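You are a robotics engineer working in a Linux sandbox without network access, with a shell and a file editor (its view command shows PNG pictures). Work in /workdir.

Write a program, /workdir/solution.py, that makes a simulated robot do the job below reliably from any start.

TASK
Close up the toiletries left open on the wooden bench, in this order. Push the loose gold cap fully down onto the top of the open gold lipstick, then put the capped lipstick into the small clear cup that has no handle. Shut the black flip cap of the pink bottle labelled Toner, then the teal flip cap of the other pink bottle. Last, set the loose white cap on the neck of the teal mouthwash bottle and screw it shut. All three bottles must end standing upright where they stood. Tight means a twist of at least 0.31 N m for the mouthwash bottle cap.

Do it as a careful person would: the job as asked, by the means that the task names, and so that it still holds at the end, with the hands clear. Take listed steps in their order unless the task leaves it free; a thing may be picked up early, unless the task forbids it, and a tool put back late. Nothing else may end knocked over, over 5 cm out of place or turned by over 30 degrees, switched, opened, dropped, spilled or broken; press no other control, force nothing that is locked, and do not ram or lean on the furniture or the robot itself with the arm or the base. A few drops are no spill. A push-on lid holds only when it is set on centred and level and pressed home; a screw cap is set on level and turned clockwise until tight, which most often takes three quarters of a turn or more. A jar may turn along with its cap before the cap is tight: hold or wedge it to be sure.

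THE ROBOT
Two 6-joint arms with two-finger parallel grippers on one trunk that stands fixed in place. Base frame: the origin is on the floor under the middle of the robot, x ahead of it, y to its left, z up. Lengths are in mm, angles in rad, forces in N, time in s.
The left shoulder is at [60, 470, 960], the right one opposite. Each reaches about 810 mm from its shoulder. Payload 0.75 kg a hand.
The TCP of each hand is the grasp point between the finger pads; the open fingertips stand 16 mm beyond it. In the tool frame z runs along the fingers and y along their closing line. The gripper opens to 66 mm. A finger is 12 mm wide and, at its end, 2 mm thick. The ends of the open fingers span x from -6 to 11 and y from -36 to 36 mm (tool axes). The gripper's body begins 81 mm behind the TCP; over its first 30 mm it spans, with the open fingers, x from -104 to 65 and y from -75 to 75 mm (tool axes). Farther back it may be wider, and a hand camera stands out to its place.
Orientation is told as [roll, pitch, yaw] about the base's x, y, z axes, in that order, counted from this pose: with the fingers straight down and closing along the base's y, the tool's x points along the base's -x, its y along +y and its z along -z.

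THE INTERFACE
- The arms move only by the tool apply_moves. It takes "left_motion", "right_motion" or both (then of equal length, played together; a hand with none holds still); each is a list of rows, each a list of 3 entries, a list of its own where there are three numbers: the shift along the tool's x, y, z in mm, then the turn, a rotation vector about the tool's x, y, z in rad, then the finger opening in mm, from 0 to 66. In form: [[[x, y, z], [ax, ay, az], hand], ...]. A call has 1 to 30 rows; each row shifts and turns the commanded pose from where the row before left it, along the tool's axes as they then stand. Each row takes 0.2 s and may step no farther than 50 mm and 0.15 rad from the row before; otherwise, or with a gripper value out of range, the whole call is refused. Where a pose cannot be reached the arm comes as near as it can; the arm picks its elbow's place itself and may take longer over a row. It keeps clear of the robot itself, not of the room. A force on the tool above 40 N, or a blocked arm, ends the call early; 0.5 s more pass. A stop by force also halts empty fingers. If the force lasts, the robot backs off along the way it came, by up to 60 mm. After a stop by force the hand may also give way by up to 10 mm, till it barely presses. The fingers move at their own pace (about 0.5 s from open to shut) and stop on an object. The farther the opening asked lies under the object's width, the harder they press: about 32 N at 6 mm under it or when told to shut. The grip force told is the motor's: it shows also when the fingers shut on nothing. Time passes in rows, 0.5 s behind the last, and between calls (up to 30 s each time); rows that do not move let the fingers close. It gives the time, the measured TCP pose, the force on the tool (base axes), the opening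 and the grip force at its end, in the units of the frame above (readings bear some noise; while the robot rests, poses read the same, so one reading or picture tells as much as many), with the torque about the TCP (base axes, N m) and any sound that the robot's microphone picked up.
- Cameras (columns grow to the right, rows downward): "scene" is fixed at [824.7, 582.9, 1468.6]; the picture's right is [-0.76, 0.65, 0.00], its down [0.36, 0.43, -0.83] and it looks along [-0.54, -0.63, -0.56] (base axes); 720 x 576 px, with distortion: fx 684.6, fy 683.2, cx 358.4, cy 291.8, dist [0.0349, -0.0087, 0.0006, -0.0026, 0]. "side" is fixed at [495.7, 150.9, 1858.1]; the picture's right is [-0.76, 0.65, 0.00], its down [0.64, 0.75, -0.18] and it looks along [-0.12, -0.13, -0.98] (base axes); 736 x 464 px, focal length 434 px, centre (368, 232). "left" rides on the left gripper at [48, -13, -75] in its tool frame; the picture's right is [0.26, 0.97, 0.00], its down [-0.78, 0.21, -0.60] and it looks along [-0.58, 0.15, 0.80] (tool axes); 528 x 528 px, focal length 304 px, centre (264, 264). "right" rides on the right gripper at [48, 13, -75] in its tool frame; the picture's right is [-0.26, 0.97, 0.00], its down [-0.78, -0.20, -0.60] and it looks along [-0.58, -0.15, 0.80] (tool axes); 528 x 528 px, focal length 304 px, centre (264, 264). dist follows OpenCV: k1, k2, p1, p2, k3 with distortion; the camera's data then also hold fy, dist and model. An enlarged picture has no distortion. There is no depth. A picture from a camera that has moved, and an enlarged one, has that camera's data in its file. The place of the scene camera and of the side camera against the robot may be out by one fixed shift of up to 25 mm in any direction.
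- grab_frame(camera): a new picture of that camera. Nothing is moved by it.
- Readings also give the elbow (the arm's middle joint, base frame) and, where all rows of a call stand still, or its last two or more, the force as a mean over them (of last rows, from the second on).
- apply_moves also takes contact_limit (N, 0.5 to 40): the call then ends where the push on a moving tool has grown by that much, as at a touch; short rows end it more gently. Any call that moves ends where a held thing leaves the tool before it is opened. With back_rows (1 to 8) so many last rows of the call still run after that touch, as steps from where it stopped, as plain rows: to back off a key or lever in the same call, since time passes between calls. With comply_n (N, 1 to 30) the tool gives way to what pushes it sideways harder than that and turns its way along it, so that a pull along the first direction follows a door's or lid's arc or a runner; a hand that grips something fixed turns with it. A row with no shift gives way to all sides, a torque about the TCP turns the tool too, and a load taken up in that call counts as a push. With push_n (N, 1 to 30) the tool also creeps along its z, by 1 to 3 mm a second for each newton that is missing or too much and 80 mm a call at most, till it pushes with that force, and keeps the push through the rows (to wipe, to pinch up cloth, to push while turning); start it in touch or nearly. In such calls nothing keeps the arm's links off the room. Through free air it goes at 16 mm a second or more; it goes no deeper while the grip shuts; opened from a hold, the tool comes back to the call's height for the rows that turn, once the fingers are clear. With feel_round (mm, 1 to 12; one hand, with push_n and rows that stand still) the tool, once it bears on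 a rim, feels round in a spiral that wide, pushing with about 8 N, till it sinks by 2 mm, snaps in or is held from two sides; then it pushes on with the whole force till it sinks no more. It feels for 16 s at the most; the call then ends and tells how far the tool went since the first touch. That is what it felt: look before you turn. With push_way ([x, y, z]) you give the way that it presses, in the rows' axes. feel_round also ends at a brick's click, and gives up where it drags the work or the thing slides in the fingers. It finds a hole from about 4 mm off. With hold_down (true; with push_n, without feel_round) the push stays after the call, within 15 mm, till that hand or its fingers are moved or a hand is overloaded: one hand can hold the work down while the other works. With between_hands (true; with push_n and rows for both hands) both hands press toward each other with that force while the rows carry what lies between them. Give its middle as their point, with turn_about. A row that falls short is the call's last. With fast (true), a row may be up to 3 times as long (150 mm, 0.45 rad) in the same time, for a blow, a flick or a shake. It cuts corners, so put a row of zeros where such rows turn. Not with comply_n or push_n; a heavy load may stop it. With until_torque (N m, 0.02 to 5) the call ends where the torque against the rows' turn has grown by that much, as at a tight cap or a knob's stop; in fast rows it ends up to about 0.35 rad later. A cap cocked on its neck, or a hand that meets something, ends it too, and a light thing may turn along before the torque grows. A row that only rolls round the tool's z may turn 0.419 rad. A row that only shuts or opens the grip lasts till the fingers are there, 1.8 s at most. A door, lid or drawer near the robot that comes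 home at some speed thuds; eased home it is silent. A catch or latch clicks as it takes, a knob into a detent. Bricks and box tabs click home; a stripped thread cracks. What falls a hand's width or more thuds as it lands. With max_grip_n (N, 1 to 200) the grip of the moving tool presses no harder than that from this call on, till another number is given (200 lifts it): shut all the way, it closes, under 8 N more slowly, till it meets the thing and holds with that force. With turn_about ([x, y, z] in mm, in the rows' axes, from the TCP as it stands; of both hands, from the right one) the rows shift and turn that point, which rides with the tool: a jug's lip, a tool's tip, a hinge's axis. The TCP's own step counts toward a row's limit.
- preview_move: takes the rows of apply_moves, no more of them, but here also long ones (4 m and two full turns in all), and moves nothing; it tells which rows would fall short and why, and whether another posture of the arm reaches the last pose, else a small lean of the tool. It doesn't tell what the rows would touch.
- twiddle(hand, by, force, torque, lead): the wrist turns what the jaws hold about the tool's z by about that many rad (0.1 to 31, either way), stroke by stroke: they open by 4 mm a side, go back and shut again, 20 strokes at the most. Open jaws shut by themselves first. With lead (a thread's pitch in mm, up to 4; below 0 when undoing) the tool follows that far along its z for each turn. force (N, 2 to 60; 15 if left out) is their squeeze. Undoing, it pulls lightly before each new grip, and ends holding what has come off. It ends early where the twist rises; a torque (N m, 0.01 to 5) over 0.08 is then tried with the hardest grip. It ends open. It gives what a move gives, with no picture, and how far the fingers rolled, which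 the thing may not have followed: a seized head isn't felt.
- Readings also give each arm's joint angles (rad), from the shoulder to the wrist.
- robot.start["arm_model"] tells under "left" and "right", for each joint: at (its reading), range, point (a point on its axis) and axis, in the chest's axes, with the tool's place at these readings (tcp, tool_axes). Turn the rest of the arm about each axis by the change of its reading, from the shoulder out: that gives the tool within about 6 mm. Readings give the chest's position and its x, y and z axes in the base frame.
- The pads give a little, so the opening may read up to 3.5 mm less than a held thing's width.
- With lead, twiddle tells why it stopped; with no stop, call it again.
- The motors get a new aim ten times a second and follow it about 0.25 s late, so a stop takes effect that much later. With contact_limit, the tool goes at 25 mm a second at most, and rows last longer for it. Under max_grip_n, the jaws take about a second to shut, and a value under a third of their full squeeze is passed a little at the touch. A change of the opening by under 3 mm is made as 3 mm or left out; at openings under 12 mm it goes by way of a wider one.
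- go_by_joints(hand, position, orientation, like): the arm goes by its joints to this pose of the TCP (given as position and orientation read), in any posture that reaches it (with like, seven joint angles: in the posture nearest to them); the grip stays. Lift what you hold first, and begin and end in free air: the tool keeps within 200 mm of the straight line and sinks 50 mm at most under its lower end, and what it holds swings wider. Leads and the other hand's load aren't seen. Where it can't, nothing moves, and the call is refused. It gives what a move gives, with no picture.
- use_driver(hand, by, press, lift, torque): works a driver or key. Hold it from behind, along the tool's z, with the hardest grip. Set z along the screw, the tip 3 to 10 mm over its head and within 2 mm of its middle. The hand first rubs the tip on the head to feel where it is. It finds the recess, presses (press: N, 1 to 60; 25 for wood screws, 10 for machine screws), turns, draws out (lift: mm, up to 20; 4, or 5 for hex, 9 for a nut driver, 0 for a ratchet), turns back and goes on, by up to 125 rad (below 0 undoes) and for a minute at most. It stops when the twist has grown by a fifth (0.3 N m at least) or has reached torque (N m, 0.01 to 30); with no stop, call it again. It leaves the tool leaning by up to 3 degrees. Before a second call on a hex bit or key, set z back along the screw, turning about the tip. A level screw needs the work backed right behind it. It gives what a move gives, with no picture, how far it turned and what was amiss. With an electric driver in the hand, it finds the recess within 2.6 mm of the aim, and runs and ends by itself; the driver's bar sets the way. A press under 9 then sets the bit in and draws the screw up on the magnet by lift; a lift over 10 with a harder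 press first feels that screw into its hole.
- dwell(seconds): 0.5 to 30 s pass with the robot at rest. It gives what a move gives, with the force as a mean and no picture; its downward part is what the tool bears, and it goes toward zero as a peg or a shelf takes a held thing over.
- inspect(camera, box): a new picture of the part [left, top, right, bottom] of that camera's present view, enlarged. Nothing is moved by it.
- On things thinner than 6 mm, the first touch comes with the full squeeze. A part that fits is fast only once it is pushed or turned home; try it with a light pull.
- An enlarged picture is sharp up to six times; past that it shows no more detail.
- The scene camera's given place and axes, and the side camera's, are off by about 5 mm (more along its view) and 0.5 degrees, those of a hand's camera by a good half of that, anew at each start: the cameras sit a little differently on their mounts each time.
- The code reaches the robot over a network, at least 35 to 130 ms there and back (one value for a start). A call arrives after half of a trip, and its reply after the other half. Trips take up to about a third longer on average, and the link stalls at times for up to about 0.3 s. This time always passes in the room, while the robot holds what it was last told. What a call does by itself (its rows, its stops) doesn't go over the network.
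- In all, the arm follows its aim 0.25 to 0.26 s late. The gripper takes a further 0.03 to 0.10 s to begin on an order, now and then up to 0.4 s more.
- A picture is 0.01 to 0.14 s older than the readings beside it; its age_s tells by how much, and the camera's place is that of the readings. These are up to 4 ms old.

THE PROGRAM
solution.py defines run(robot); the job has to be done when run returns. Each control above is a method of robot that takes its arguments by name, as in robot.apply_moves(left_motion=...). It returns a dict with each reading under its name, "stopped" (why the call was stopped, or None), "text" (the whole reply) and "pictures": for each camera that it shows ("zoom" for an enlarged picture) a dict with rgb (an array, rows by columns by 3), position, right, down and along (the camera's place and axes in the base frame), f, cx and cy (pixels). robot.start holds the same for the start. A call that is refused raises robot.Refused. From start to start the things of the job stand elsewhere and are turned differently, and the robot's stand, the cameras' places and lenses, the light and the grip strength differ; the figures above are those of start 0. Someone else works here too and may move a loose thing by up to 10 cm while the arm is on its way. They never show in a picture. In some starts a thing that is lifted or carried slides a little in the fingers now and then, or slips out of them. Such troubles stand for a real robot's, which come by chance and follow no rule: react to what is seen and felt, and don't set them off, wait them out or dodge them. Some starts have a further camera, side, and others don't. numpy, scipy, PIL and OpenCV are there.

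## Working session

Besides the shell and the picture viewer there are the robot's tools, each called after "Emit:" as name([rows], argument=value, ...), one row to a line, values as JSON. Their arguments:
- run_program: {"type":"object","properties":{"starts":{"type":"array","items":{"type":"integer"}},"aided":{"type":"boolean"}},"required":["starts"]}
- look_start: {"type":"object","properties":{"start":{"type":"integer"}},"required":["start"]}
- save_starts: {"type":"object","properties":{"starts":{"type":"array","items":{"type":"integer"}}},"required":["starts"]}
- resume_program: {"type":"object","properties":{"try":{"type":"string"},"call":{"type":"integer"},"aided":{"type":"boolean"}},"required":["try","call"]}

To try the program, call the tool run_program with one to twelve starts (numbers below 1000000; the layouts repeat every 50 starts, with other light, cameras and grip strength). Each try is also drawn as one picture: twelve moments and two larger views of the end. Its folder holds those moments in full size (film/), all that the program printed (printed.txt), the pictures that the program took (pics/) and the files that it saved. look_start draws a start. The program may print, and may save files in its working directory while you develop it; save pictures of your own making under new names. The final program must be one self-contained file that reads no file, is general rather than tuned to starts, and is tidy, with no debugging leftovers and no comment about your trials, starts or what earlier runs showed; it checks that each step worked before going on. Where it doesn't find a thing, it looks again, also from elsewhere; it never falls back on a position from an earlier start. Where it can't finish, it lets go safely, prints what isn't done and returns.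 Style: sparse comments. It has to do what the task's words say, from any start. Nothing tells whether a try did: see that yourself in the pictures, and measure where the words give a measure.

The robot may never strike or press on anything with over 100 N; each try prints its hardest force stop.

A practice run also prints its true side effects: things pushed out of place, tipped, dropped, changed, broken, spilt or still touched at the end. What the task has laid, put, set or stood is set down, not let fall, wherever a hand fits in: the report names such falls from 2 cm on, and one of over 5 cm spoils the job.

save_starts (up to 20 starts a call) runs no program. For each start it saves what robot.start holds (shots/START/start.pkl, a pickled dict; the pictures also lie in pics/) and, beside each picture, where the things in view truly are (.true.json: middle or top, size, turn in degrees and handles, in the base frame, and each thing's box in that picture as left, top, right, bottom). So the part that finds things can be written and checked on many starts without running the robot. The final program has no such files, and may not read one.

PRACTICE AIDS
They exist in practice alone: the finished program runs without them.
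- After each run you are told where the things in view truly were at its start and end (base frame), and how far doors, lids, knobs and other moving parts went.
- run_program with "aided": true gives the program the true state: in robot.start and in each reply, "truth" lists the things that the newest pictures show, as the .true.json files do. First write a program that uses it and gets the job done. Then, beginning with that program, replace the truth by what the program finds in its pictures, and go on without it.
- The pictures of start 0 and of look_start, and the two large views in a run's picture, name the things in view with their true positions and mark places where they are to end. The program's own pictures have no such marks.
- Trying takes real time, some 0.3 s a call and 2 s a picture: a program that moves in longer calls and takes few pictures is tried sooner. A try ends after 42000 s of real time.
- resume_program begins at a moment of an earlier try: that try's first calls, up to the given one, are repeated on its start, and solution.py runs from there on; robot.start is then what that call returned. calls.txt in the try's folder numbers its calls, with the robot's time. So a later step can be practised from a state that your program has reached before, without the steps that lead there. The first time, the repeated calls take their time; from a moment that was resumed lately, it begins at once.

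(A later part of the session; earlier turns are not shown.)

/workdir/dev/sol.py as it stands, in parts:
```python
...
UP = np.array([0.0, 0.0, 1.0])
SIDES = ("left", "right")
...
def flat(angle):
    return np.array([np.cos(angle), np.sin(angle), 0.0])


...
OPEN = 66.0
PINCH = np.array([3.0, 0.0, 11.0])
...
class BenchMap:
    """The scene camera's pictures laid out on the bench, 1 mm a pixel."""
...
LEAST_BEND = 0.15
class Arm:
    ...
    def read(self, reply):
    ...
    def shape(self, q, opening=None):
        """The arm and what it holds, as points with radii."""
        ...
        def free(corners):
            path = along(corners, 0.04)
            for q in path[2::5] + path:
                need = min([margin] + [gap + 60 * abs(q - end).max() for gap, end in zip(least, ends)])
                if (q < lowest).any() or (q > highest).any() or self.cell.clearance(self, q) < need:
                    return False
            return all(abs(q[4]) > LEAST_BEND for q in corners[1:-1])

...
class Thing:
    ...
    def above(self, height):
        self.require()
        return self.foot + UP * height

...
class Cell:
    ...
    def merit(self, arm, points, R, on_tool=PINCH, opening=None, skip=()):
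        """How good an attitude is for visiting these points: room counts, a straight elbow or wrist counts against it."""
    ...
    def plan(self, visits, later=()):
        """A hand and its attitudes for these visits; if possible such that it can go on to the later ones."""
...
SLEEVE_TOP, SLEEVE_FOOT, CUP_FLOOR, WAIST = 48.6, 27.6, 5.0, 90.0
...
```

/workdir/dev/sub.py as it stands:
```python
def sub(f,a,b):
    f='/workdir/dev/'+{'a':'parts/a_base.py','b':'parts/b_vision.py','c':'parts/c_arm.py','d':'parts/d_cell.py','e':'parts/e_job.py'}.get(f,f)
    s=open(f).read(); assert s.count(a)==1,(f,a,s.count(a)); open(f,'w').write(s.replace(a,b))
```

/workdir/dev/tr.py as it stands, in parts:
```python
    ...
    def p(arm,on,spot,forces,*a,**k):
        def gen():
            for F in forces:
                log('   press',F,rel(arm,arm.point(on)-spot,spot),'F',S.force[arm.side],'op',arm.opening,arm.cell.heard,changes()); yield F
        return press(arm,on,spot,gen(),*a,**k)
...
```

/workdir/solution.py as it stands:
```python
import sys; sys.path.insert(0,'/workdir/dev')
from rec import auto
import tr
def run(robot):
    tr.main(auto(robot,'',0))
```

```bash
cd /workdir/dev && cp -r parts parts_v7 && cp sol.py /tmp/sol_before.py && awk 'length>120{print FILENAME": "FNR": "length": "$0}' parts/*.py; cat sub.py; cat build.sh; python3 - <<'E'
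import ast,re,collections
src=open('/workdir/dev/sol.py').read()
t=ast.parse(src)
names=collections.Counter(re.findall(r'[A-Za-z_][A-Za-z_0-9]*',src))
for n in ast.walk(t):
    if isinstance(n,(ast.FunctionDef,ast.ClassDef)) and names[n.name]<2: print('unused def',n.name)
    if isinstance(n,ast.Name) and isinstance(n.ctx,ast.Store) and names[n.id]<2: print('unused name',n.id,n.lineno)
    if isinstance(n,ast.Attribute) and isinstance(n.ctx,ast.Store) and names[n.attr]<2: print('unused attr',n.attr,n.lineno)
    if isinstance(n,ast.alias) and names[(n.asname or n.name)]<2: print('unused import',n.name)
for f in ast.walk(t):
    if isinstance(f,ast.FunctionDef):
        loads={n.id for n in ast.walk(f) if isinstance(n,ast.Name) and isinstance(n.ctx,ast.Load)}
        stores={n.id for n in ast.walk(f) if isinstance(n,ast.Name) and isinstance(n.ctx,ast.Store)}|{a.arg for a in f.args.args}
        u=stores-loads-{'_','self'}
        if u: print(f.name,f.lineno,u)
attrs_load={n.attr for n in ast.walk(t) if isinstance(n,ast.Attribute) and isinstance(n.ctx,ast.Load)}
print({n.attr for n in ast.walk(t) if isinstance(n,ast.Attribute) and isinstance(n.ctx,ast.Store)}-attrs_load)
E
```

```text
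parts/a_base.py: 313: 124:     return np.stack([np.c_[one, u, v, zero, zero, zero, u * u, u * v], np.c_[zero, zero, zero, one, u, v, u * v, v * v]], 1)
parts/a_base.py: 397: 122:         self.shoulder = {side: np.array(start["chest position"]) + start["arm_model"][side]["point"][1] for side in SIDES}
parts/b_vision.py: 9: 121:     """A solid of revolution. Outline, rings and spots are (radius, height); rings show as edges, spots bear a colour."""
parts/b_vision.py: 91: 127:             weight = strength ** 2 / (strength ** 2 + 0.03 ** 2) / (1 + (2.5 * miss / span) ** 2) / (0.5 + (0.25 * scale) ** 2)
parts/c_arm.py: 170: 123:         """Bring a point of the tool onto the slanting line through the target; the last bit is left to waist and wrist."""
parts/c_arm.py: 226: 121:             return [q for a, b in zip(corners, corners[1:]) for q in np.linspace(a, b, int(abs(b - a).max() / step) + 2)]
parts/c_arm.py: 247: 126:         return next((plan[1:] for plan in sorted(([self.q] + plan + [goal] for plan in plans), key=cost) if free(plan)), None)
parts/c_arm.py: 265: 127:                 before, after = (a + (b - a) * np.clip((abs(a[4]) + s * LEAST_BEND) / abs(b[4] - a[4]), 0, 1) for s in (-1, 1))
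parts/d_cell.py: 36: 125:         return self.above(self.shape.height + 0.5 + height) + flat(self.lid[0]) * (self.shape.outline[-1, 0] + 0.6 - forward)
parts/d_cell.py: 86: 122:         """How good an attitude is for visiting these points: room counts, a straight elbow or wrist counts against it."""
parts/d_cell.py: 108: 122:                         pick = max(pick, (self.merit(arm, points, R, PINCH, opening, skip) - cost, R), key=lambda p: p[0])
parts/d_cell.py: 142: 122:             calibration.map = BenchMap([self.robot.inspect(camera="scene", box=box)["pictures"]["zoom"] for box in boxes],
parts/e_job.py: 25: 124:         self.gold_cap, self.lipstick, self.cup, self.toner, self.cleanser, self.mouthwash, self.white_cap = self.cell.things
parts/e_job.py: 247: 123:                 return -np.inf if q is None or q[2] < 0.8 else cell.merit(holder, [place + UP * WAIST], R, grip, OPEN, own)
def sub(f,a,b):
    f='/workdir/dev/'+{'a':'parts/a_base.py','b':'parts/b_vision.py','c':'parts/c_arm.py','d':'parts/d_cell.py','e':'parts/e_job.py'}.get(f,f)
    s=open(f).read(); assert s.count(a)==1,(f,a,s.count(a)); open(f,'w').write(s.replace(a,b))
#!/bin/bash
cat /workdir/dev/parts/[a-z]_*.py > /workdir/dev/sol.py
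set()
```

```bash
cd /workdir/dev && python3 - <<'E'
from sub import sub
sub('a','''    return np.stack([np.c_[one, u, v, zero, zero, zero, u * u, u * v], np.c_[zero, zero, zero, one, u, v, u * v, v * v]], 1)''',
'''    return np.stack([np.c_[one, u, v, zero, zero, zero, u * u, u * v],
                     np.c_[zero, zero, zero, one, u, v, u * v, v * v]], 1)''')
sub('a','''        self.shoulder = {side: np.array(start["chest position"]) + start["arm_model"][side]["point"][1] for side in SIDES}''',
'''        chest = np.array(start["chest position"])
        self.shoulder = {side: chest + start["arm_model"][side]["point"][1] for side in SIDES}''')
sub('b','''"""A solid of revolution. Outline, rings and spots are (radius, height); rings show as edges, spots bear a colour."""''',
'''"""A solid of revolution. Outline, rings (visible edges) and spots (colours) are given by radius and height."""''')
sub('b','''            weight = strength ** 2 / (strength ** 2 + 0.03 ** 2) / (1 + (2.5 * miss / span) ** 2) / (0.5 + (0.25 * scale) ** 2)''',
'''            trust = strength ** 2 / (strength ** 2 + 0.03 ** 2) / (1 + (2.5 * miss / span) ** 2)
            weight = trust / (0.5 + (0.25 * scale) ** 2)''')
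sub('c','''"""Bring a point of the tool onto the slanting line through the target; the last bit is left to waist and wrist."""''',
'''"""Bring a point of the tool onto the slanting line through the target; waist and wrist do the last bit."""''')
sub('c','''            return [q for a, b in zip(corners, corners[1:]) for q in np.linspace(a, b, int(abs(b - a).max() / step) + 2)]''',
'''            legs = zip(corners, corners[1:])
            return [q for a, b in legs for q in np.linspace(a, b, int(abs(b - a).max() / step) + 2)]''')
sub('c','''        return next((plan[1:] for plan in sorted(([self.q] + plan + [goal] for plan in plans), key=cost) if free(plan)), None)''',
'''        plans = sorted(([self.q] + plan + [goal] for plan in plans), key=cost)
        return next((plan[1:] for plan in plans if free(plan)), None)''')
sub('c','''                before, after = (a + (b - a) * np.clip((abs(a[4]) + s * LEAST_BEND) / abs(b[4] - a[4]), 0, 1) for s in (-1, 1))''',
'''                before, after = (a + (b - a) * np.clip((abs(a[4]) + s * LEAST_BEND) / abs(b[4] - a[4]), 0, 1)
                                 for s in (-1, 1))''')
sub('d','''        return self.above(self.shape.height + 0.5 + height) + flat(self.lid[0]) * (self.shape.outline[-1, 0] + 0.6 - forward)''',
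'''        out = self.shape.outline[-1, 0] + 0.6 - forward
        return self.above(self.shape.height + 0.5 + height) + flat(self.lid[0]) * out''')
sub('d','''"""How good an attitude is for visiting these points: room counts, a straight elbow or wrist counts against it."""''',
'''"""How good an attitude is for visiting these points: room counts for it, a straight elbow or wrist against."""''')
sub('d','''                        pick = max(pick, (self.merit(arm, points, R, PINCH, opening, skip) - cost, R), key=lambda p: p[0])''',
'''                        merit = self.merit(arm, points, R, PINCH, opening, skip) - cost
                        pick = max(pick, (merit, R), key=lambda p: p[0])''')
sub('d','''            calibration.map = BenchMap([self.robot.inspect(camera="scene", box=box)["pictures"]["zoom"] for box in boxes],
                                       calibration.bench)''',
'''            zooms = [self.robot.inspect(camera="scene", box=box)["pictures"]["zoom"] for box in boxes]
            calibration.map = BenchMap(zooms, calibration.bench)''')
sub('e','''        self.gold_cap, self.lipstick, self.cup, self.toner, self.cleanser, self.mouthwash, self.white_cap = self.cell.things''',
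'''        (self.gold_cap, self.lipstick, self.cup, self.toner, self.cleanser,
         self.mouthwash, self.white_cap) = self.cell.things''')
sub('e','''                return -np.inf if q is None or q[2] < 0.8 else cell.merit(holder, [place + UP * WAIST], R, grip, OPEN, own)''',
'''                if q is None or q[2] < 0.8:
                    return -np.inf
                return cell.merit(holder, [place + UP * WAIST], R, grip, OPEN, own)''')
E
./build.sh; awk 'length>120' sol.py; diff /tmp/sol_before.py sol.py | grep -c '^[<>]'; python3 -c "import ast;ast.parse(open('sol.py').read())"; cp /workdir/solution.py /workdir/dev/stub_tr.py; cp sol.py /workdir/solution.py; grep -n "open(\|print(\|/workdir\|truth" /workdir/solution.py
```

```text
41
1577:                print(f"{name}: {trouble}")
1585:                print(f"take the hands away: {trouble}")
1599:        print("Not done: " + "; ".join(name for name, _ in steps) if steps else "All done.")
```

Emit:
run_program(starts=[310552,520067,88173,640129,207286,999131], aided=false)

```text
start 310552: the program ran to its end; ended at 813 s after 436 calls; force stops 0; side effects: none; picture: runs/043_start310552/film.png
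truly, at the start (base frame, mm): lipstick middle [366.0, 93.0, 884.0], turned 58.0 degrees; rinsing cup middle [536.0, 259.0, 898.0], turned -135.0 degrees; toner bottle lid middle [613.0, -20.0, 1009.0], turned to 100.0 degrees (shut 0.0, open 150.0); cleanser bottle lid middle [546.0, -250.0, 1016.0], turned to 100.0 degrees (shut 0.0, open 150.0); mouthwash bottle middle [515.0, -47.0, 934.0], turned 21.0 degrees; lipstick cap middle [470.0, 170.0, 873.0], turned 90.0 degrees; mouthwash bottle cap middle [430.0, -240.0, 858.0], turned 90.0 degrees; toner bottle middle [590.0, -20.0, 921.0], turned -90.0 degrees; cleanser bottle middle [570.0, -250.0, 924.0], turned 90.0 degrees
truly, at the end (base frame, mm): lipstick middle [539.0, 257.0, 889.0], turned 84.0 degrees; rinsing cup middle [536.0, 259.0, 898.0], turned -135.0 degrees; toner bottle lid middle [589.0, -20.0, 995.0], turned to -0.0 degrees (shut 0.0, open 150.0); cleanser bottle lid middle [571.0, -250.0, 1002.0], turned to 0.0 degrees (shut 0.0, open 150.0); mouthwash bottle middle [514.0, -48.0, 934.0], turned 22.0 degrees; lipstick cap middle [539.0, 257.0, 906.0], turned 104.0 degrees; cleanser bottle middle [570.0, -250.0, 925.0], turned 90.0 degrees
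truly, parts that move: toner bottle lid turns from 0 (shut) to 150 (open) degrees: 100 at the start, -0 to 100 on the way, -0 at the end; cleanser bottle lid turns from 0 (shut) to 150 (open) degrees: 100 at the start, 0 to 100 on the way, 0 at the end; bath thermometer power button slides from 0 (shut) to 2 (open) mm: -0 at the start, -0 to -0 on the way, -0 at the end; wax heater dial turns from 0 (shut) to 140 (open) degrees: 0 at the start, 0 to 0 on the way, 0 at the end; label printer print button slides from 0 (shut) to 2 (open) mm: -0 at the start, -0 to -0 on the way, -0 at the end; steriliser box start button slides from 0 (shut) to 2 (open) mm: -0 at the start, -0 to -0 on the way, -0 at the end; ultrasonic cleaner start button slides from 0 (shut) to 2 (open) mm: -0 at the start, -0 to -0 on the way, -0 at the end; brush washer power button slides from 0 (shut) to 2 (open) mm: -0 at the start, -0 to -0 on the way, -0 at the end
cap the lipstick: the lipstick does not show where it was
All done.

start 520067: the program ran to its end; ended at 612 s after 355 calls; force stops 0; side effects: none; picture: runs/043_start520067/film.png
truly, at the start (base frame, mm): lipstick middle [371.0, 24.0, 884.0], turned -59.0 degrees; rinsing cup middle [488.0, 116.0, 898.0], turned 18.0 degrees; toner bottle lid middle [563.0, -20.0, 1009.0], turned to 100.0 degrees (shut 0.0, open 150.0); cleanser bottle lid middle [496.0, -250.0, 1016.0], turned to 100.0 degrees (shut 0.0, open 150.0); mouthwash bottle middle [398.0, -75.0, 934.0], turned -157.0 degrees; mouthwash bottle cap middle [380.0, -240.0, 858.0], turned 90.0 degrees; cleanser bottle middle [520.0, -250.0, 924.0], turned 90.0 degrees; lipstick cap middle [420.0, 170.0, 873.0], turned 90.0 degrees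; toner bottle middle [540.0, -20.0, 921.0], turned -90.0 degrees; nail buffer middle [610.0, -160.0, 861.0], turned 82.0 degrees; bath thermometer power button middle [585.0, 122.0, 865.0], slid to -0.0 (shut 0.0, open 2.0); bath thermometer middle [585.0, 40.0, 857.0], turned -90.0 degrees; blusher brush middle [600.0, -390.0, 863.0], turned 95.0 degrees
truly, at the end (base frame, mm): lipstick middle [493.0, 111.0, 889.0], turned -44.0 degrees; rinsing cup middle [488.0, 116.0, 898.0], turned 18.0 degrees; toner bottle lid middle [539.0, -20.0, 995.0], turned to -0.0 degrees (shut 0.0, open 150.0); cleanser bottle lid middle [520.0, -250.0, 1002.0], turned to -0.0 degrees (shut 0.0, open 150.0); mouthwash bottle middle [398.0, -78.0, 934.0], turned -160.0 degrees; cleanser bottle middle [520.0, -250.0, 924.0], turned 90.0 degrees; mouthwash bottle cap middle [398.0, -78.0, 1014.0], turned -162.0 degrees; blusher brush middle [600.0, -390.0, 863.0], turned 95.0 degrees; bangle middle [620.0, 460.0, 853.0], turned 90.0 degrees; rechargeable battery middle [600.0, -627.0, 857.0], turned 90.0 degrees; bangle middle [620.0, 385.0, 853.0], turned 90.0 degrees
truly, parts that move: toner bottle lid turns from 0 (shut) to 150 (open) degrees: 100 at the start, -0 to 100 on the way, -0 at the end; cleanser bottle lid turns from 0 (shut) to 150 (open) degrees: 100 at the start, -0 to 100 on the way, -0 at the end; bath thermometer power button slides from 0 (shut) to 2 (open) mm: -0 at the start, -0 to -0 on the way, -0 at the end; wax heater dial turns from 0 (shut) to 140 (open) degrees: 0 at the start, 0 to 0 on the way, 0 at the end; label printer print button slides from 0 (shut) to 2 (open) mm: -0 at the start, -0 to -0 on the way, -0 at the end; steriliser box start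 button slides from 0 (shut) to 2 (open) mm: -0 at the start, -0 to -0 on the way, -0 at the end; brush washer power button slides from 0 (shut) to 2 (open) mm: -0 at the start, -0 to -0 on the way, -0 at the end; steriliser box lid turns from 0 (shut) to 105 (open) degrees: -0 at the start, -0 to -0 on the way, -0 at the end
All done.

start 88173: the program ran to its end; ended at 579 s after 344 calls; force stops 0; side effects: none; picture: runs/043_start88173/film.png
truly, at the start (base frame, mm): lipstick middle [437.0, 100.0, 884.0], turned -114.0 degrees; rinsing cup middle [443.0, 250.0, 898.0], turned 57.0 degrees; toner bottle lid middle [613.0, -20.0, 1009.0], turned to 100.0 degrees (shut 0.0, open 150.0); cleanser bottle lid middle [546.0, -250.0, 1016.0], turned to 100.0 degrees (shut 0.0, open 150.0); mouthwash bottle middle [483.0, -135.0, 934.0], turned 99.0 degrees; lipstick cap middle [470.0, 170.0, 873.0], turned 90.0 degrees; mouthwash bottle cap middle [430.0, -240.0, 858.0], turned 90.0 degrees; toner bottle middle [590.0, -20.0, 921.0], turned -90.0 degrees; cleanser bottle middle [570.0, -250.0, 924.0], turned 90.0 degrees
truly, at the end (base frame, mm): lipstick middle [442.0, 252.0, 889.0], turned -99.0 degrees; rinsing cup middle [443.0, 250.0, 898.0], turned 58.0 degrees; toner bottle lid middle [589.0, -20.0, 995.0], turned to -0.0 degrees (shut 0.0, open 150.0); cleanser bottle lid middle [570.0, -250.0, 1002.0], turned to -0.0 degrees (shut 0.0, open 150.0); mouthwash bottle middle [479.0, -136.0, 934.0], turned 99.0 degrees; lipstick cap middle [442.0, 252.0, 906.0], turned 121.0 degrees; mouthwash bottle cap middle [479.0, -136.0, 1014.0], turned -179.0 degrees; cleanser bottle middle [570.0, -250.0, 925.0], turned 90.0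 degrees
truly, parts that move: toner bottle lid turns from 0 (shut) to 150 (open) degrees: 100 at the start, -0 to 100 on the way, -0 at the end; cleanser bottle lid turns from 0 (shut) to 150 (open) degrees: 100 at the start, -0 to 100 on the way, -0 at the end; bath thermometer power button slides from 0 (shut) to 2 (open) mm: -0 at the start, -0 to -0 on the way, -0 at the end; wax heater dial turns from 0 (shut) to 140 (open) degrees: 0 at the start, 0 to 0 on the way, 0 at the end; label printer print button slides from 0 (shut) to 2 (open) mm: -0 at the start, -0 to -0 on the way, -0 at the end; steriliser box start button slides from 0 (shut) to 2 (open) mm: -0 at the start, -0 to -0 on the way, -0 at the end; brush washer power button slides from 0 (shut) to 2 (open) mm: -0 at the start, -0 to -0 on the way, -0 at the end; steriliser box lid turns from 0 (shut) to 105 (open) degrees: -0 at the start, -0 to -0 on the way, -0 at the end
All done.

start 640129: the program ran to its end; ended at 550 s after 309 calls; force stops 0; side effects: none; picture: runs/043_start640129/film.png
truly, at the start (base frame, mm): lipstick middle [382.0, 56.0, 884.0], turned -62.0 degrees; rinsing cup middle [446.0, 353.0, 898.0], turned 17.0 degrees; toner bottle lid middle [563.0, -20.0, 1009.0], turned to 100.0 degrees (shut 0.0, open 150.0); cleanser bottle lid middle [496.0, -250.0, 1016.0], turned to 100.0 degrees (shut 0.0, open 150.0); mouthwash bottle middle [342.0, -119.0, 934.0], turned 131.0 degrees; lipstick cap middle [420.0, 170.0, 873.0], turned 90.0 degrees; mouthwash bottle cap middle [380.0, -240.0, 858.0], turned 90.0 degrees; toner bottle middle [540.0, -20.0, 921.0], turned -90.0 degrees; cleanser bottle middle [520.0, -250.0, 924.0], turned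 90.0 degrees; bath thermometer power button middle [585.0, 122.0, 865.0], slid to -0.0 (shut 0.0, open 2.0); bath thermometer middle [585.0, 40.0, 857.0], turned -90.0 degrees; nail buffer middle [610.0, -160.0, 861.0], turned 82.0 degrees
truly, at the end (base frame, mm): lipstick middle [446.0, 352.0, 889.0], turned -28.0 degrees; rinsing cup middle [446.0, 353.0, 898.0], turned 17.0 degrees; toner bottle lid middle [539.0, -20.0, 995.0], turned to -0.0 degrees (shut 0.0, open 150.0); cleanser bottle lid middle [521.0, -250.0, 1002.0], turned to -0.0 degrees (shut 0.0, open 150.0); mouthwash bottle middle [341.0, -121.0, 934.0], turned 131.0 degrees; lipstick cap middle [446.0, 352.0, 906.0], turned 112.0 degrees; mouthwash bottle cap middle [341.0, -121.0, 1014.0], turned -146.0 degrees; cleanser bottle middle [520.0, -250.0, 925.0], turned 90.0 degrees; blusher brush middle [600.0, -390.0, 863.0], turned 95.0 degrees; bangle middle [620.0, 460.0, 853.0], turned 90.0 degrees; bangle middle [620.0, 385.0, 853.0], turned 90.0 degrees; rechargeable battery middle [600.0, -627.0, 857.0], turned 90.0 degrees
truly, parts that move: toner bottle lid turns from 0 (shut) to 150 (open) degrees: 100 at the start, -0 to 100 on the way, -0 at the end; cleanser bottle lid turns from 0 (shut) to 150 (open) degrees: 100 at the start, -0 to 100 on the way, -0 at the end; bath thermometer power button slides from 0 (shut) to 2 (open) mm: -0 at the start, -0 to -0 on the way, -0 at the end; wax heater dial turns from 0 (shut) to 140 (open) degrees: 0 at the start, 0 to 0 on the way, 0 at the end; label printer print button slides from 0 (shut) to 2 (open) mm: -0 at the start, -0 to -0 on the way, -0 at the end; steriliser box start button slides from 0 (shut) to 2 (open) mm: -0 at the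 start, -0 to -0 on the way, -0 at the end; brush washer power button slides from 0 (shut) to 2 (open) mm: -0 at the start, -0 to -0 on the way, -0 at the end; steriliser box lid turns from 0 (shut) to 105 (open) degrees: -0 at the start, -0 to -0 on the way, -0 at the end
All done.

start 207286: the program ran to its end; ended at 563 s after 319 calls; force stops 0; side effects: none; picture: runs/043_start207286/film.png
truly, at the start (base frame, mm): lipstick middle [343.0, 176.0, 884.0], turned 55.0 degrees; rinsing cup middle [385.0, 330.0, 898.0], turned 24.0 degrees; toner bottle lid middle [563.0, -20.0, 1009.0], turned to 100.0 degrees (shut 0.0, open 150.0); cleanser bottle lid middle [496.0, -250.0, 1016.0], turned to 100.0 degrees (shut 0.0, open 150.0); mouthwash bottle middle [429.0, -104.0, 934.0], turned 86.0 degrees; lipstick cap middle [420.0, 170.0, 873.0], turned 90.0 degrees; mouthwash bottle cap middle [380.0, -240.0, 858.0], turned 90.0 degrees; cleanser bottle middle [520.0, -250.0, 924.0], turned 90.0 degrees; toner bottle middle [540.0, -20.0, 921.0], turned -90.0 degrees; bath thermometer power button middle [585.0, 122.0, 865.0], slid to -0.0 (shut 0.0, open 2.0); bath thermometer middle [585.0, 40.0, 857.0], turned -90.0 degrees
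truly, at the end (base frame, mm): lipstick middle [384.0, 328.0, 889.0], turned 76.0 degrees; rinsing cup middle [385.0, 330.0, 898.0], turned 23.0 degrees; toner bottle lid middle [539.0, -20.0, 995.0], turned to -0.0 degrees (shut 0.0, open 150.0); cleanser bottle lid middle [521.0, -250.0, 1002.0], turned to -0.0 degrees (shut 0.0, open 150.0); mouthwash bottle middle [424.0, -105.0, 934.0], turned 82.0 degrees; lipstick cap middle [384.0, 328.0, 906.0], turned 105.0 degrees; cleanser bottle middle [520.0, -250.0, 925.0], turned 90.0 degrees; mouthwash bottle cap middle [424.0, -105.0, 1014.0], turned -166.0 degrees; blusher brush middle [600.0, -390.0, 863.0], turned 95.0 degrees; bangle middle [620.0, 460.0, 853.0], turned 90.0 degrees; bangle middle [620.0, 385.0, 853.0], turned 90.0 degrees
truly, parts that move: toner bottle lid turns from 0 (shut) to 150 (open) degrees: 100 at the start, -0 to 100 on the way, -0 at the end; cleanser bottle lid turns from 0 (shut) to 150 (open) degrees: 100 at the start, -0 to 100 on the way, -0 at the end; bath thermometer power button slides from 0 (shut) to 2 (open) mm: -0 at the start, -0 to -0 on the way, -0 at the end; wax heater dial turns from 0 (shut) to 140 (open) degrees: 0 at the start, 0 to 0 on the way, 0 at the end; label printer print button slides from 0 (shut) to 2 (open) mm: -0 at the start, -0 to -0 on the way, -0 at the end; steriliser box start button slides from 0 (shut) to 2 (open) mm: -0 at the start, -0 to -0 on the way, -0 at the end; brush washer power button slides from 0 (shut) to 2 (open) mm: -0 at the start, -0 to -0 on the way, -0 at the end; steriliser box lid turns from 0 (shut) to 105 (open) degrees: -0 at the start, -0 to -0 on the way, -0 at the end
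All done.

start 999131: the program ran to its end; ended at 802 s after 417 calls; force stops 0; side effects: none; picture: runs/043_start999131/film.png
truly, at the start (base frame, mm): lipstick middle [522.0, -16.0, 884.0], turned 156.0 degrees; rinsing cup middle [501.0, 251.0, 898.0], turned -170.0 degrees; toner bottle lid middle [613.0, -70.0, 1009.0], turned to 100.0 degrees (shut 0.0, open 150.0); cleanser bottle lid middle [546.0, -300.0, 1016.0], turned to 100.0 degrees (shut 0.0, open 150.0); mouthwash bottle middle [590.0, -219.0, 934.0], turned 171.0 degrees; lipstick cap middle [470.0, 120.0, 873.0], turned 90.0 degrees; mouthwash bottle cap middle [430.0, -290.0, 858.0], turned 90.0 degrees; toner bottle middle [590.0, -70.0, 921.0], turned -90.0 degrees; cleanser bottle middle [570.0, -300.0, 924.0], turned 90.0 degrees; bath thermometer power button middle [635.0, 72.0, 865.0], slid to -0.0 (shut 0.0, open 2.0)
truly, at the end (base frame, mm): lipstick middle [514.0, 244.0, 889.0], turned 175.0 degrees; rinsing cup middle [501.0, 251.0, 898.0], turned -170.0 degrees; toner bottle lid middle [589.0, -70.0, 995.0], turned to -0.0 degrees (shut 0.0, open 150.0); cleanser bottle lid middle [571.0, -300.0, 1002.0], turned to -0.0 degrees (shut 0.0, open 150.0); mouthwash bottle middle [586.0, -220.0, 934.0], turned 172.0 degrees; lipstick cap middle [514.0, 244.0, 906.0], turned 93.0 degrees; cleanser bottle middle [570.0, -300.0, 924.0], turned 90.0 degrees; mouthwash bottle cap middle [586.0, -220.0, 1014.0], turned -172.0 degrees
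truly, parts that move: toner bottle lid turns from 0 (shut) to 150 (open) degrees: 100 at the start, -0 to 100 on the way, -0 at the end; cleanser bottle lid turns from 0 (shut) to 150 (open) degrees: 100 at the start, -0 to 100 on the way, -0 at the end; bath thermometer power button slides from 0 (shut) to 2 (open) mm: -0 at the start, -0 to -0 on the way, -0 at the end; wax heater dial turns from 0 (shut) to 140 (open) degrees: 0 at the start, 0 to 0 on the way, 0 at the end; steriliser box start button slides from 0 (shut) to 2 (open) mm: -0 at the start, -0 to -0 on the way, -0 at the end; label printer print button slides from 0 (shut) to 2 (open) mm: -0 at the start, -0 to -0 on the way, -0 at the end; ultrasonic cleaner start button slides from 0 (shut) to 2 (open) mm: -0 at the start, -0 to -0 on the way, -0 at the end; steriliser box lid turns from 0 (shut) to 105 (open) degrees: -0 at the start, -0 to -0 on the way, -0 at the end
put the lipstick into the cup: the rinsing cup does not show where it was
All done.
```

```bash
cd /workdir/runs; for r in 043_start310552 043_start999131; do echo $r; ls $r; ls $r/pics | wc -l; ls $r/pics | tr '\n' ' ' | cut -c1-1500; echo; sed -n 1,5p $r/calls.txt; done; cat /workdir/dev/tile.py
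```

```text
043_start310552
calls.txt
film
film.png
pics
printed.txt
solution.py
184
000_left.json 000_left.png 000_right.json 000_right.png 000_scene.json 000_scene.png 000_side.json 000_side.png 009_scene.json 009_scene.png 010_zoom.json 010_zoom.png 011_zoom.json 011_zoom.png 012_zoom.json 012_zoom.png 013_zoom.json 013_zoom.png 014_zoom.json 014_zoom.png 015_zoom.json 015_zoom.png 016_zoom.json 016_zoom.png 017_zoom.json 017_zoom.png 018_zoom.json 018_zoom.png 022_left.json 022_left.png 025_left.json 025_left.png 029_left.json 029_left.png 033_left.json 033_left.png 037_left.json 037_left.png 041_left.json 041_left.png 046_left.json 046_left.png 051_right.json 051_right.png 055_right.json 055_right.png 058_right.json 058_right.png 062_right.json 062_right.png 066_right.json 066_right.png 070_right.json 070_right.png 075_right.json 075_right.png 082_left.json 082_left.png 083_zoom.json 083_zoom.png 087_left.json 087_left.png 088_zoom.json 088_zoom.png 097_left.json 097_left.png 098_zoom.json 098_zoom.png 102_left.json 102_left.png 103_zoom.json 103_zoom.png 126_scene.json 126_scene.png 129_left.json 129_left.png 132_left.json 132_left.png 136_left.json 136_left.png 139_left.json 139_left.png 143_left.json 143_left.png 146_left.json 146_left.png 151_left.json 151_left.png 155_right.json 155_right.png 159_right.json 159_right.png 162_right.json 162_right.png 165_right.json 165_right.png 169_right.json 169_right.png 172_right.json 172_right.png 177_right.json 177_right.png 183_left.json 183_left.png 184_zoom.json 184_zoom.png 187_left.json 187_left.png 188_zo

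1 0.8 s go_by_joints
2 5.1 s apply_moves
3 6.1 s apply_moves
4 7.0 s go_by_joints
5 10.8 s apply_moves
043_start999131
calls.txt
film
film.png
pics
printed.txt
solution.py
180
000_left.json 000_left.png 000_right.json 000_right.png 000_scene.json 000_scene.png 000_side.json 000_side.png 009_scene.json 009_scene.png 010_zoom.json 010_zoom.png 011_zoom.json 011_zoom.png 012_zoom.json 012_zoom.png 013_zoom.json 013_zoom.png 014_zoom.json 014_zoom.png 015_zoom.json 015_zoom.png 016_zoom.json 016_zoom.png 017_zoom.json 017_zoom.png 018_zoom.json 018_zoom.png 022_left.json 022_left.png 025_left.json 025_left.png 029_left.json 029_left.png 033_left.json 033_left.png 037_left.json 037_left.png 041_left.json 041_left.png 046_left.json 046_left.png 051_right.json 051_right.png 055_right.json 055_right.png 058_right.json 058_right.png 062_right.json 062_right.png 066_right.json 066_right.png 070_right.json 070_right.png 075_right.json 075_right.png 082_left.json 082_left.png 083_zoom.json 083_zoom.png 087_left.json 087_left.png 088_zoom.json 088_zoom.png 101_left.json 101_left.png 102_zoom.json 102_zoom.png 108_left.json 108_left.png 109_zoom.json 109_zoom.png 126_left.json 126_left.png 127_zoom.json 127_zoom.png 142_scene.json 142_scene.png 145_left.json 145_left.png 148_left.json 148_left.png 151_left.json 151_left.png 155_left.json 155_left.png 158_left.json 158_left.png 161_left.json 161_left.png 166_left.json 166_left.png 171_right.json 171_right.png 174_right.json 174_right.png 177_right.json 177_right.png 181_right.json 181_right.png 184_right.json 184_right.png 187_right.json 187_right.png 192_right.json 192_right.png 198_left.json 198_left.png 199_zo

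1 0.8 s go_by_joints
2 5.1 s apply_moves
3 6.1 s apply_moves
4 7.0 s go_by_joints
5 10.8 s apply_moves
import sys,cv2,numpy as np,os
# usage: tile.py ncols height files...
n=int(sys.argv[1]); H=int(sys.argv[2]); ims=[]
for f in sys.argv[3:]:
    im=cv2.imread(f); im=cv2.resize(im,(int(im.shape[1]*H/im.shape[0]),H),interpolation=cv2.INTER_AREA)
    cv2.putText(im,os.path.basename(f)[:-4],(4,16),0,0.55,(0,255,255),1); ims.append(im)
W=max(i.shape[1] for i in ims)
ims=[np.pad(i,((0,0),(0,W-i.shape[1]),(0,0))) for i in ims]
while len(ims)%n: ims.append(ims[0]*0)
cv2.imwrite('/tmp/m.png',np.vstack([np.hstack(ims[i:i+n]) for i in range(0,len(ims),n)]))
```

```bash
cd /workdir/runs; python3 /workdir/dev/tile.py 4 400 043_start310552/pics/097_left.png 043_start310552/pics/098_zoom.png 043_start310552/pics/102_left.png 043_start310552/pics/103_zoom.png 043_start999131/pics/126_left.png 043_start999131/pics/127_zoom.png 043_start999131/pics/198_left.png 043_start999131/pics/199_zoom.png; cmp /workdir/solution.py /workdir/dev/sol.py && echo same
```

```text
same
```

View /tmp/m.png

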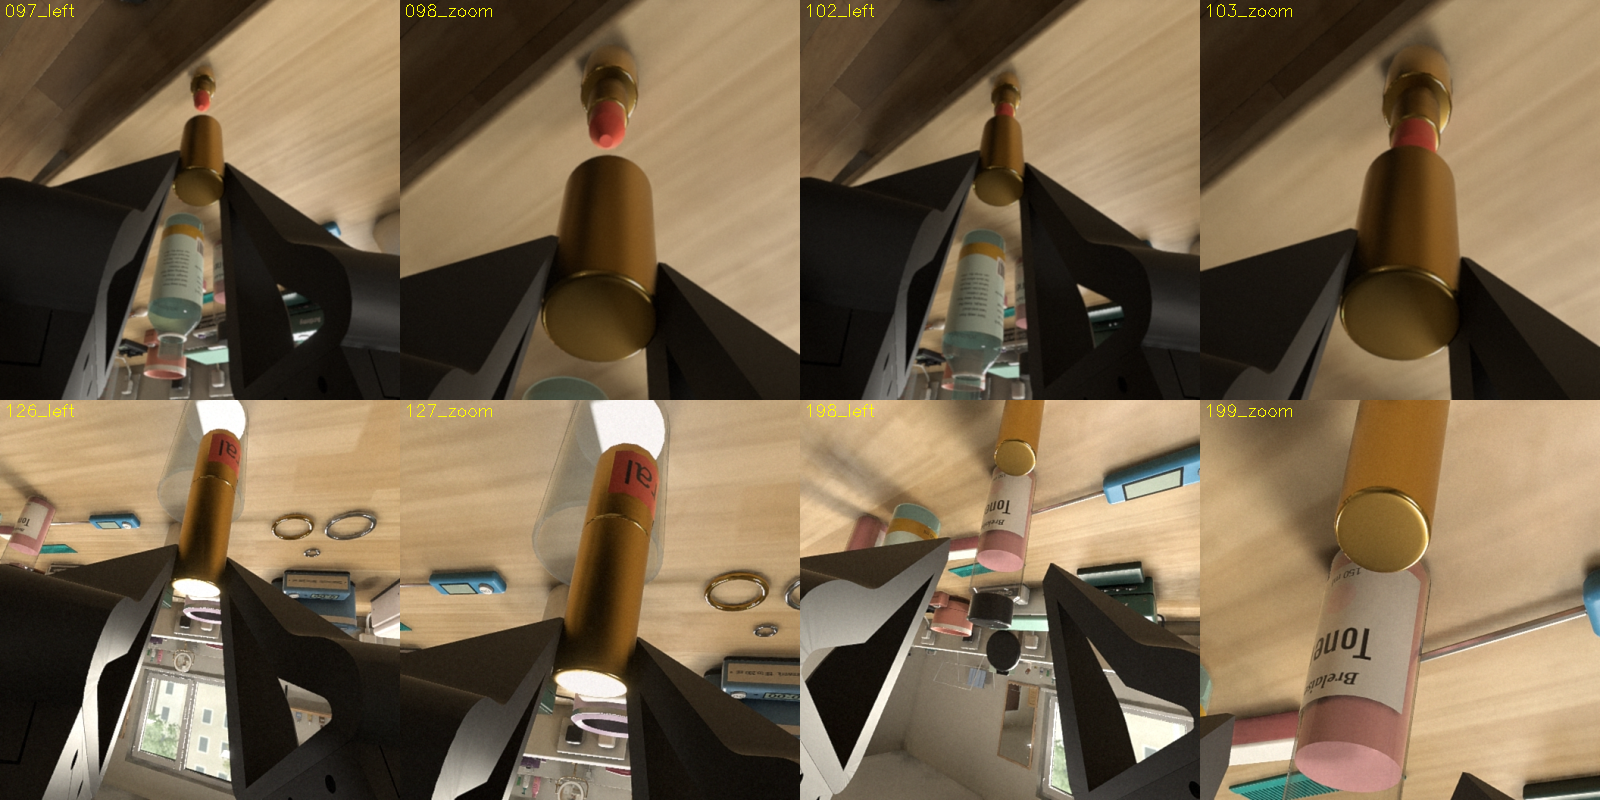

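```bash
cd /workdir/dev; cat go.sh; cat stub_tr.py | head -60; cat margins.py | head -50; grep -h "locate" ../runs/042_*/printed.txt | head -8
```

```text
#!/bin/bash
# go.sh module [tape call]
/workdir/dev/build.sh
cat > /workdir/solution.py <<F
import sys; sys.path.insert(0,'/workdir/dev')
from rec import auto
import $1
def run(robot):
    $1.main(auto(robot,'$2',${3:-0}))
F
import sys; sys.path.insert(0,'/workdir/dev')
from rec import auto
import tr
def run(robot):
    tr.main(auto(robot,'',0))
"""replay runs and print how near each check came to its limit"""
import sys,glob,os,re,importlib.util,numpy as np
from multiprocessing import Pool
def one(run):
    import cv2; cv2.setNumThreads(1)
    from rec import Rec,EndOfTape
    src=open(sys.argv[1]).read()
    def ins(a,b):
        nonlocal src
        assert src.count(a)==1,a; src=src.replace(a,b+a)
    ins('    if np.mean((abs(miss) < 0.6)','    M("mount",np.mean((abs(miss) < 0.6) & (strength > 3)))\n')
    ins('        if min(calibration.count(side) for','        M("sightings",min(calibration.count(side) for side in SIDES))\n')
    ins('    return foot if edges > 0.25','    M("search e",edges,shape.name); M("search c",colour,shape.name); M("search lead",edges+colour-max([0]+[f[0]+f[1] for f in found if norm(f[2]-foot)>15]),shape.name)\n')
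    ins('        if fit * min(0.6','        M("locate",fit*min(0.6 + 10 * colour_scores(shape, foot[None], [view])[0], 1)/shape.least_fit,shape.name)\n')
    ins('        if agreement(thing.shape, at, axes, [bare]) < 0.3','        M("hold",agreement(thing.shape, at, axes, [bare]),thing.shape.name)\n')
    ins('        if np.sum(view.likeness(GOLD','        M("gold",np.sum(view.likeness(GOLD, inside[view.shows(inside)]) > 0.3))\n')
    ins('        if norm(bottle.foot - self.way[0][0])','        M("back",-norm(bottle.foot - self.way[0][0]))\n')
    ins('        if norm(forward(self.q)[0] - forward(passed)[0]) > 30','        M("there",-norm(forward(self.q)[0] - forward(passed)[0]))\n')
    out={}
    def M(k,v,n=''): out[k]=min(out.get(k,(1e9,'')),(round(float(v),2),n[:4]+n[-3:]))
    g={'M':M,'print':lambda *a:None}; exec(src,g)
    rb=Rec(None,run)
    try: g['run'](rb)
    except EndOfTape: pass
    return f"{run} {rb.n}/{len(rb.tape)-1} "+' '.join(f'{k} {v[0]}{v[1]};' for k,v in out.items())
runs=[d.split('/')[-1] for d in sorted(sum((glob.glob(f'/workdir/runs/{p}*') for p in sys.argv[2:]),[]))]
with Pool(4) as P:
    for l in P.imap(one,runs): print(l,flush=True)
```

```bash
cd /workdir/dev; ./go.sh tr; cat /workdir/solution.py; python3 margins.py sol.py 041 042 2>&1 | sed -E 's/.*(start[0-9]+ [0-9\/]+).*(locate [^;]*;).*/\1 \2/'
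```

```text
import sys; sys.path.insert(0,'/workdir/dev')
from rec import auto
import tr
def run(robot):
    tr.main(auto(robot,'',0))
Still running in the background as job /tmp/bash_jobs.1000/c1fd82a8c851 (pid 13015).
```

Emit:
run_program(starts=[310552,999131], aided=false)

```text
start 310552: the program ran to its end; ended at 661 s after 373 calls; force stops 0; side effects: none; picture: runs/044_start310552/film.png
truly, at the start (base frame, mm): lipstick middle [366.0, 93.0, 884.0], turned 58.0 degrees; rinsing cup middle [536.0, 259.0, 898.0], turned -135.0 degrees; toner bottle lid middle [613.0, -20.0, 1009.0], turned to 100.0 degrees (shut 0.0, open 150.0); cleanser bottle lid middle [546.0, -250.0, 1016.0], turned to 100.0 degrees (shut 0.0, open 150.0); mouthwash bottle middle [515.0, -47.0, 934.0], turned 21.0 degrees; lipstick cap middle [470.0, 170.0, 873.0], turned 90.0 degrees; mouthwash bottle cap middle [430.0, -240.0, 858.0], turned 90.0 degrees; toner bottle middle [590.0, -20.0, 921.0], turned -90.0 degrees; cleanser bottle middle [570.0, -250.0, 924.0], turned 90.0 degrees
truly, at the end (base frame, mm): lipstick middle [541.0, 256.0, 889.0], turned 84.0 degrees; rinsing cup middle [536.0, 259.0, 898.0], turned -136.0 degrees; toner bottle lid middle [589.0, -20.0, 995.0], turned to -0.0 degrees (shut 0.0, open 150.0); cleanser bottle lid middle [571.0, -250.0, 1002.0], turned to -0.0 degrees (shut 0.0, open 150.0); mouthwash bottle middle [514.0, -48.0, 934.0], turned 22.0 degrees; lipstick cap middle [541.0, 256.0, 906.0], turned 102.0 degrees; cleanser bottle middle [570.0, -250.0, 925.0], turned 90.0 degrees
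truly, parts that move: toner bottle lid turns from 0 (shut) to 150 (open) degrees: 100 at the start, -0 to 100 on the way, -0 at the end; cleanser bottle lid turns from 0 (shut) to 150 (open) degrees: 100 at the start, -0 to 100 on the way, -0 at the end; bath thermometer power button slides from 0 (shut) to 2 (open) mm: -0 at the start, -0 to -0 on the way, -0 at the end; wax heater dial turns from 0 (shut) to 140 (open) degrees: 0 at the start, 0 to 0 on the way, 0 at the end; label printer print button slides from 0 (shut) to 2 (open) mm: -0 at the start, -0 to -0 on the way, -0 at the end; steriliser box start button slides from 0 (shut) to 2 (open) mm: -0 at the start, -0 to -0 on the way, -0 at the end; ultrasonic cleaner start button slides from 0 (shut) to 2 (open) mm: -0 at the start, -0 to -0 on the way, -0 at the end; brush washer power button slides from 0 (shut) to 2 (open) mm: -0 at the start, -0 to -0 on the way, -0 at the end
All done.

start 999131: the program ran to its end; ended at 848 s after 444 calls; force stops 0; side effects: none; picture: runs/044_start999131/film.png
truly, at the start (base frame, mm): lipstick middle [522.0, -16.0, 884.0], turned 156.0 degrees; rinsing cup middle [501.0, 251.0, 898.0], turned -170.0 degrees; toner bottle lid middle [613.0, -70.0, 1009.0], turned to 100.0 degrees (shut 0.0, open 150.0); cleanser bottle lid middle [546.0, -300.0, 1016.0], turned to 100.0 degrees (shut 0.0, open 150.0); mouthwash bottle middle [590.0, -219.0, 934.0], turned 171.0 degrees; lipstick cap middle [470.0, 120.0, 873.0], turned 90.0 degrees; mouthwash bottle cap middle [430.0, -290.0, 858.0], turned 90.0 degrees; toner bottle middle [590.0, -70.0, 921.0], turned -90.0 degrees; cleanser bottle middle [570.0, -300.0, 924.0], turned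 90.0 degrees; bath thermometer power button middle [635.0, 72.0, 865.0], slid to -0.0 (shut 0.0, open 2.0)
truly, at the end (base frame, mm): lipstick middle [513.0, 242.0, 889.0], turned 174.0 degrees; rinsing cup middle [501.0, 251.0, 898.0], turned -170.0 degrees; toner bottle lid middle [589.0, -70.0, 995.0], turned to -0.0 degrees (shut 0.0, open 150.0); cleanser bottle lid middle [570.0, -300.0, 1002.0], turned to -0.0 degrees (shut 0.0, open 150.0); mouthwash bottle middle [590.0, -221.0, 934.0], turned 178.0 degrees; lipstick cap middle [513.0, 242.0, 906.0], turned 91.0 degrees; cleanser bottle middle [570.0, -300.0, 925.0], turned 90.0 degrees; mouthwash bottle cap middle [590.0, -221.0, 1014.0], turned -178.0 degrees
truly, parts that move: toner bottle lid turns from 0 (shut) to 150 (open) degrees: 100 at the start, -0 to 100 on the way, -0 at the end; cleanser bottle lid turns from 0 (shut) to 150 (open) degrees: 100 at the start, -0 to 100 on the way, -0 at the end; bath thermometer power button slides from 0 (shut) to 2 (open) mm: -0 at the start, -0 to -0 on the way, -0 at the end; wax heater dial turns from 0 (shut) to 140 (open) degrees: 0 at the start, 0 to 0 on the way, 0 at the end; steriliser box start button slides from 0 (shut) to 2 (open) mm: -0 at the start, -0 to -0 on the way, -0 at the end; label printer print button slides from 0 (shut) to 2 (open) mm: -0 at the start, -0 to -0 on the way, -0 at the end; ultrasonic cleaner start button slides from 0 (shut) to 2 (open) mm: -0 at the start, -0 to -0 on the way, -0 at the end; steriliser box lid turns from 0 (shut) to 105 (open) degrees: -0 at the start, -0 to -0 on the way, -0 at the end
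put the lipstick into the cup: the rinsing cup does not show where it was
All done.
```

```bash
cp /workdir/dev/sol.py /workdir/solution.py; cat /tmp/bash_jobs.1000/c1fd82a8c851/stdout | tail -18; cd /workdir/dev; cat rec.py | head -70; ls /workdir/runs/044_start999131
```

```text
    tr.main(auto(robot,'',0))
start20434 306/306 locate 1.16lipsick;
start377736 336/336 locate 1.22lipsick;
start415531 500/500 locate 0.98lipsick;
start658833 321/321 locate 1.19lipsick;
start6638 332/332 locate 1.21mouttle;
start771024 315/315 locate 1.19lipsick;
start837735 330/330 locate 1.26mouttle;
start90232 79/345 locate 1.5lipscap;
start156103 334/334 locate 1.23mouttle;
start204581 332/332 locate 1.02rinscup;
start34705 383/383 locate 1.19mouttle;
start512300 307/307 locate 1.24lipsick;
start69439 326/326 locate 1.21mouttle;
start743302 349/349 locate 1.07lipsick;
start88801 340/340 locate 1.28lipsick;
start929204 322/322 locate 1.18lipsick;
tape mismatch at 79 apply_moves dwell
"""dev harness: record replies, replay them, continue live"""
import pickle, cv2, numpy as np, os, traceback, time
class EndOfTape(BaseException): pass
def pack(r):
    r=dict(r)
    r['pictures']={k:dict(v,rgb=cv2.imencode('.png',v['rgb'])[1]) for k,v in r.get('pictures',{}).items()}
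    return r
def unpack(r):
    r=dict(r)
    r['pictures']={k:dict(v,rgb=cv2.imdecode(v['rgb'],1)) for k,v in r.get('pictures',{}).items()}
    return r
def load(run):
    out=[]
    with open(f'/workdir/runs/{run}/tape.pkl','rb') as f:
        while True:
            try: out.append(pickle.load(f))
            except EOFError: return out
def key(r): return [r.get(k) for k in ('left_position','right_position','left_joint angles','right_joint angles')]
def auto(robot,tape=None,upto=None):
    """resumed: check the tape against the robot's state"""
    if robot.start.get('time_s',0)==0: return Rec(robot)
    T=load(tape); last=[r for _,_,r in T[:upto+1] if 'left_position' in r][-1]
    if 'left_position' in robot.start:
        d=max(abs(np.array(a)-b).max() for a,b in zip(key(last),key(robot.start)))
        assert d<1.5,('tape does not match',d)
    return Rec(robot,tape,upto)
class Rec:
    def __init__(s,robot=None,tape=None,upto=None,strict=True):
        s.robot=robot; s.n=0; s.tape=load(tape) if tape else None; s.upto=(len(s.tape)-1 if upto is None else upto) if tape else 0
        s.start=unpack(s.tape[0][2]) if tape else robot.start; s.truth={}; s.strict=strict; s.t=0
        s.Refused=robot.Refused if robot else type('Refused',(Exception,),{})
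        s.f=open('tape.pkl','wb') if robot else None
        s.note('start',{},s.start)
    def note(s,name,kw,r):
        for t in r.get('truth',[]) or []: s.truth[t['name']]=t
        s.t=r.get('time_s',s.t)
        if s.f: pickle.dump((name,kw,pack(r)),s.f); s.f.flush()
    def __getattr__(s,name):
        def call(**kw):
            s.n+=1
            if s.n<=s.upto:
                nm,_,r=s.tape[s.n]
                if nm!=name: print('tape mismatch at',s.n,nm,name); raise EndOfTape()
                r=unpack(r)
            elif s.robot is None: raise EndOfTape()
            else: r=getattr(s.robot,name)(**kw)
            s.note(name,kw,r)
            if r.get('stopped'): print(f'   [{s.n}] stopped:',r['stopped'])
            return r
        return call
L067.jpg
L071.jpg
L080.jpg
L087.jpg
L102.jpg
L172.jpg
L176.jpg
L185.jpg
L203.jpg
L218.jpg
L234.jpg
L240.jpg
L254.jpg
L274.jpg
L280.jpg
L284.jpg
L296.jpg
L300.jpg
L321.jpg
L329.jpg
L359.jpg
L437.jpg
calls.txt
film
film.png
log.txt
pics
printed.txt
solution.py
tape.pkl
```

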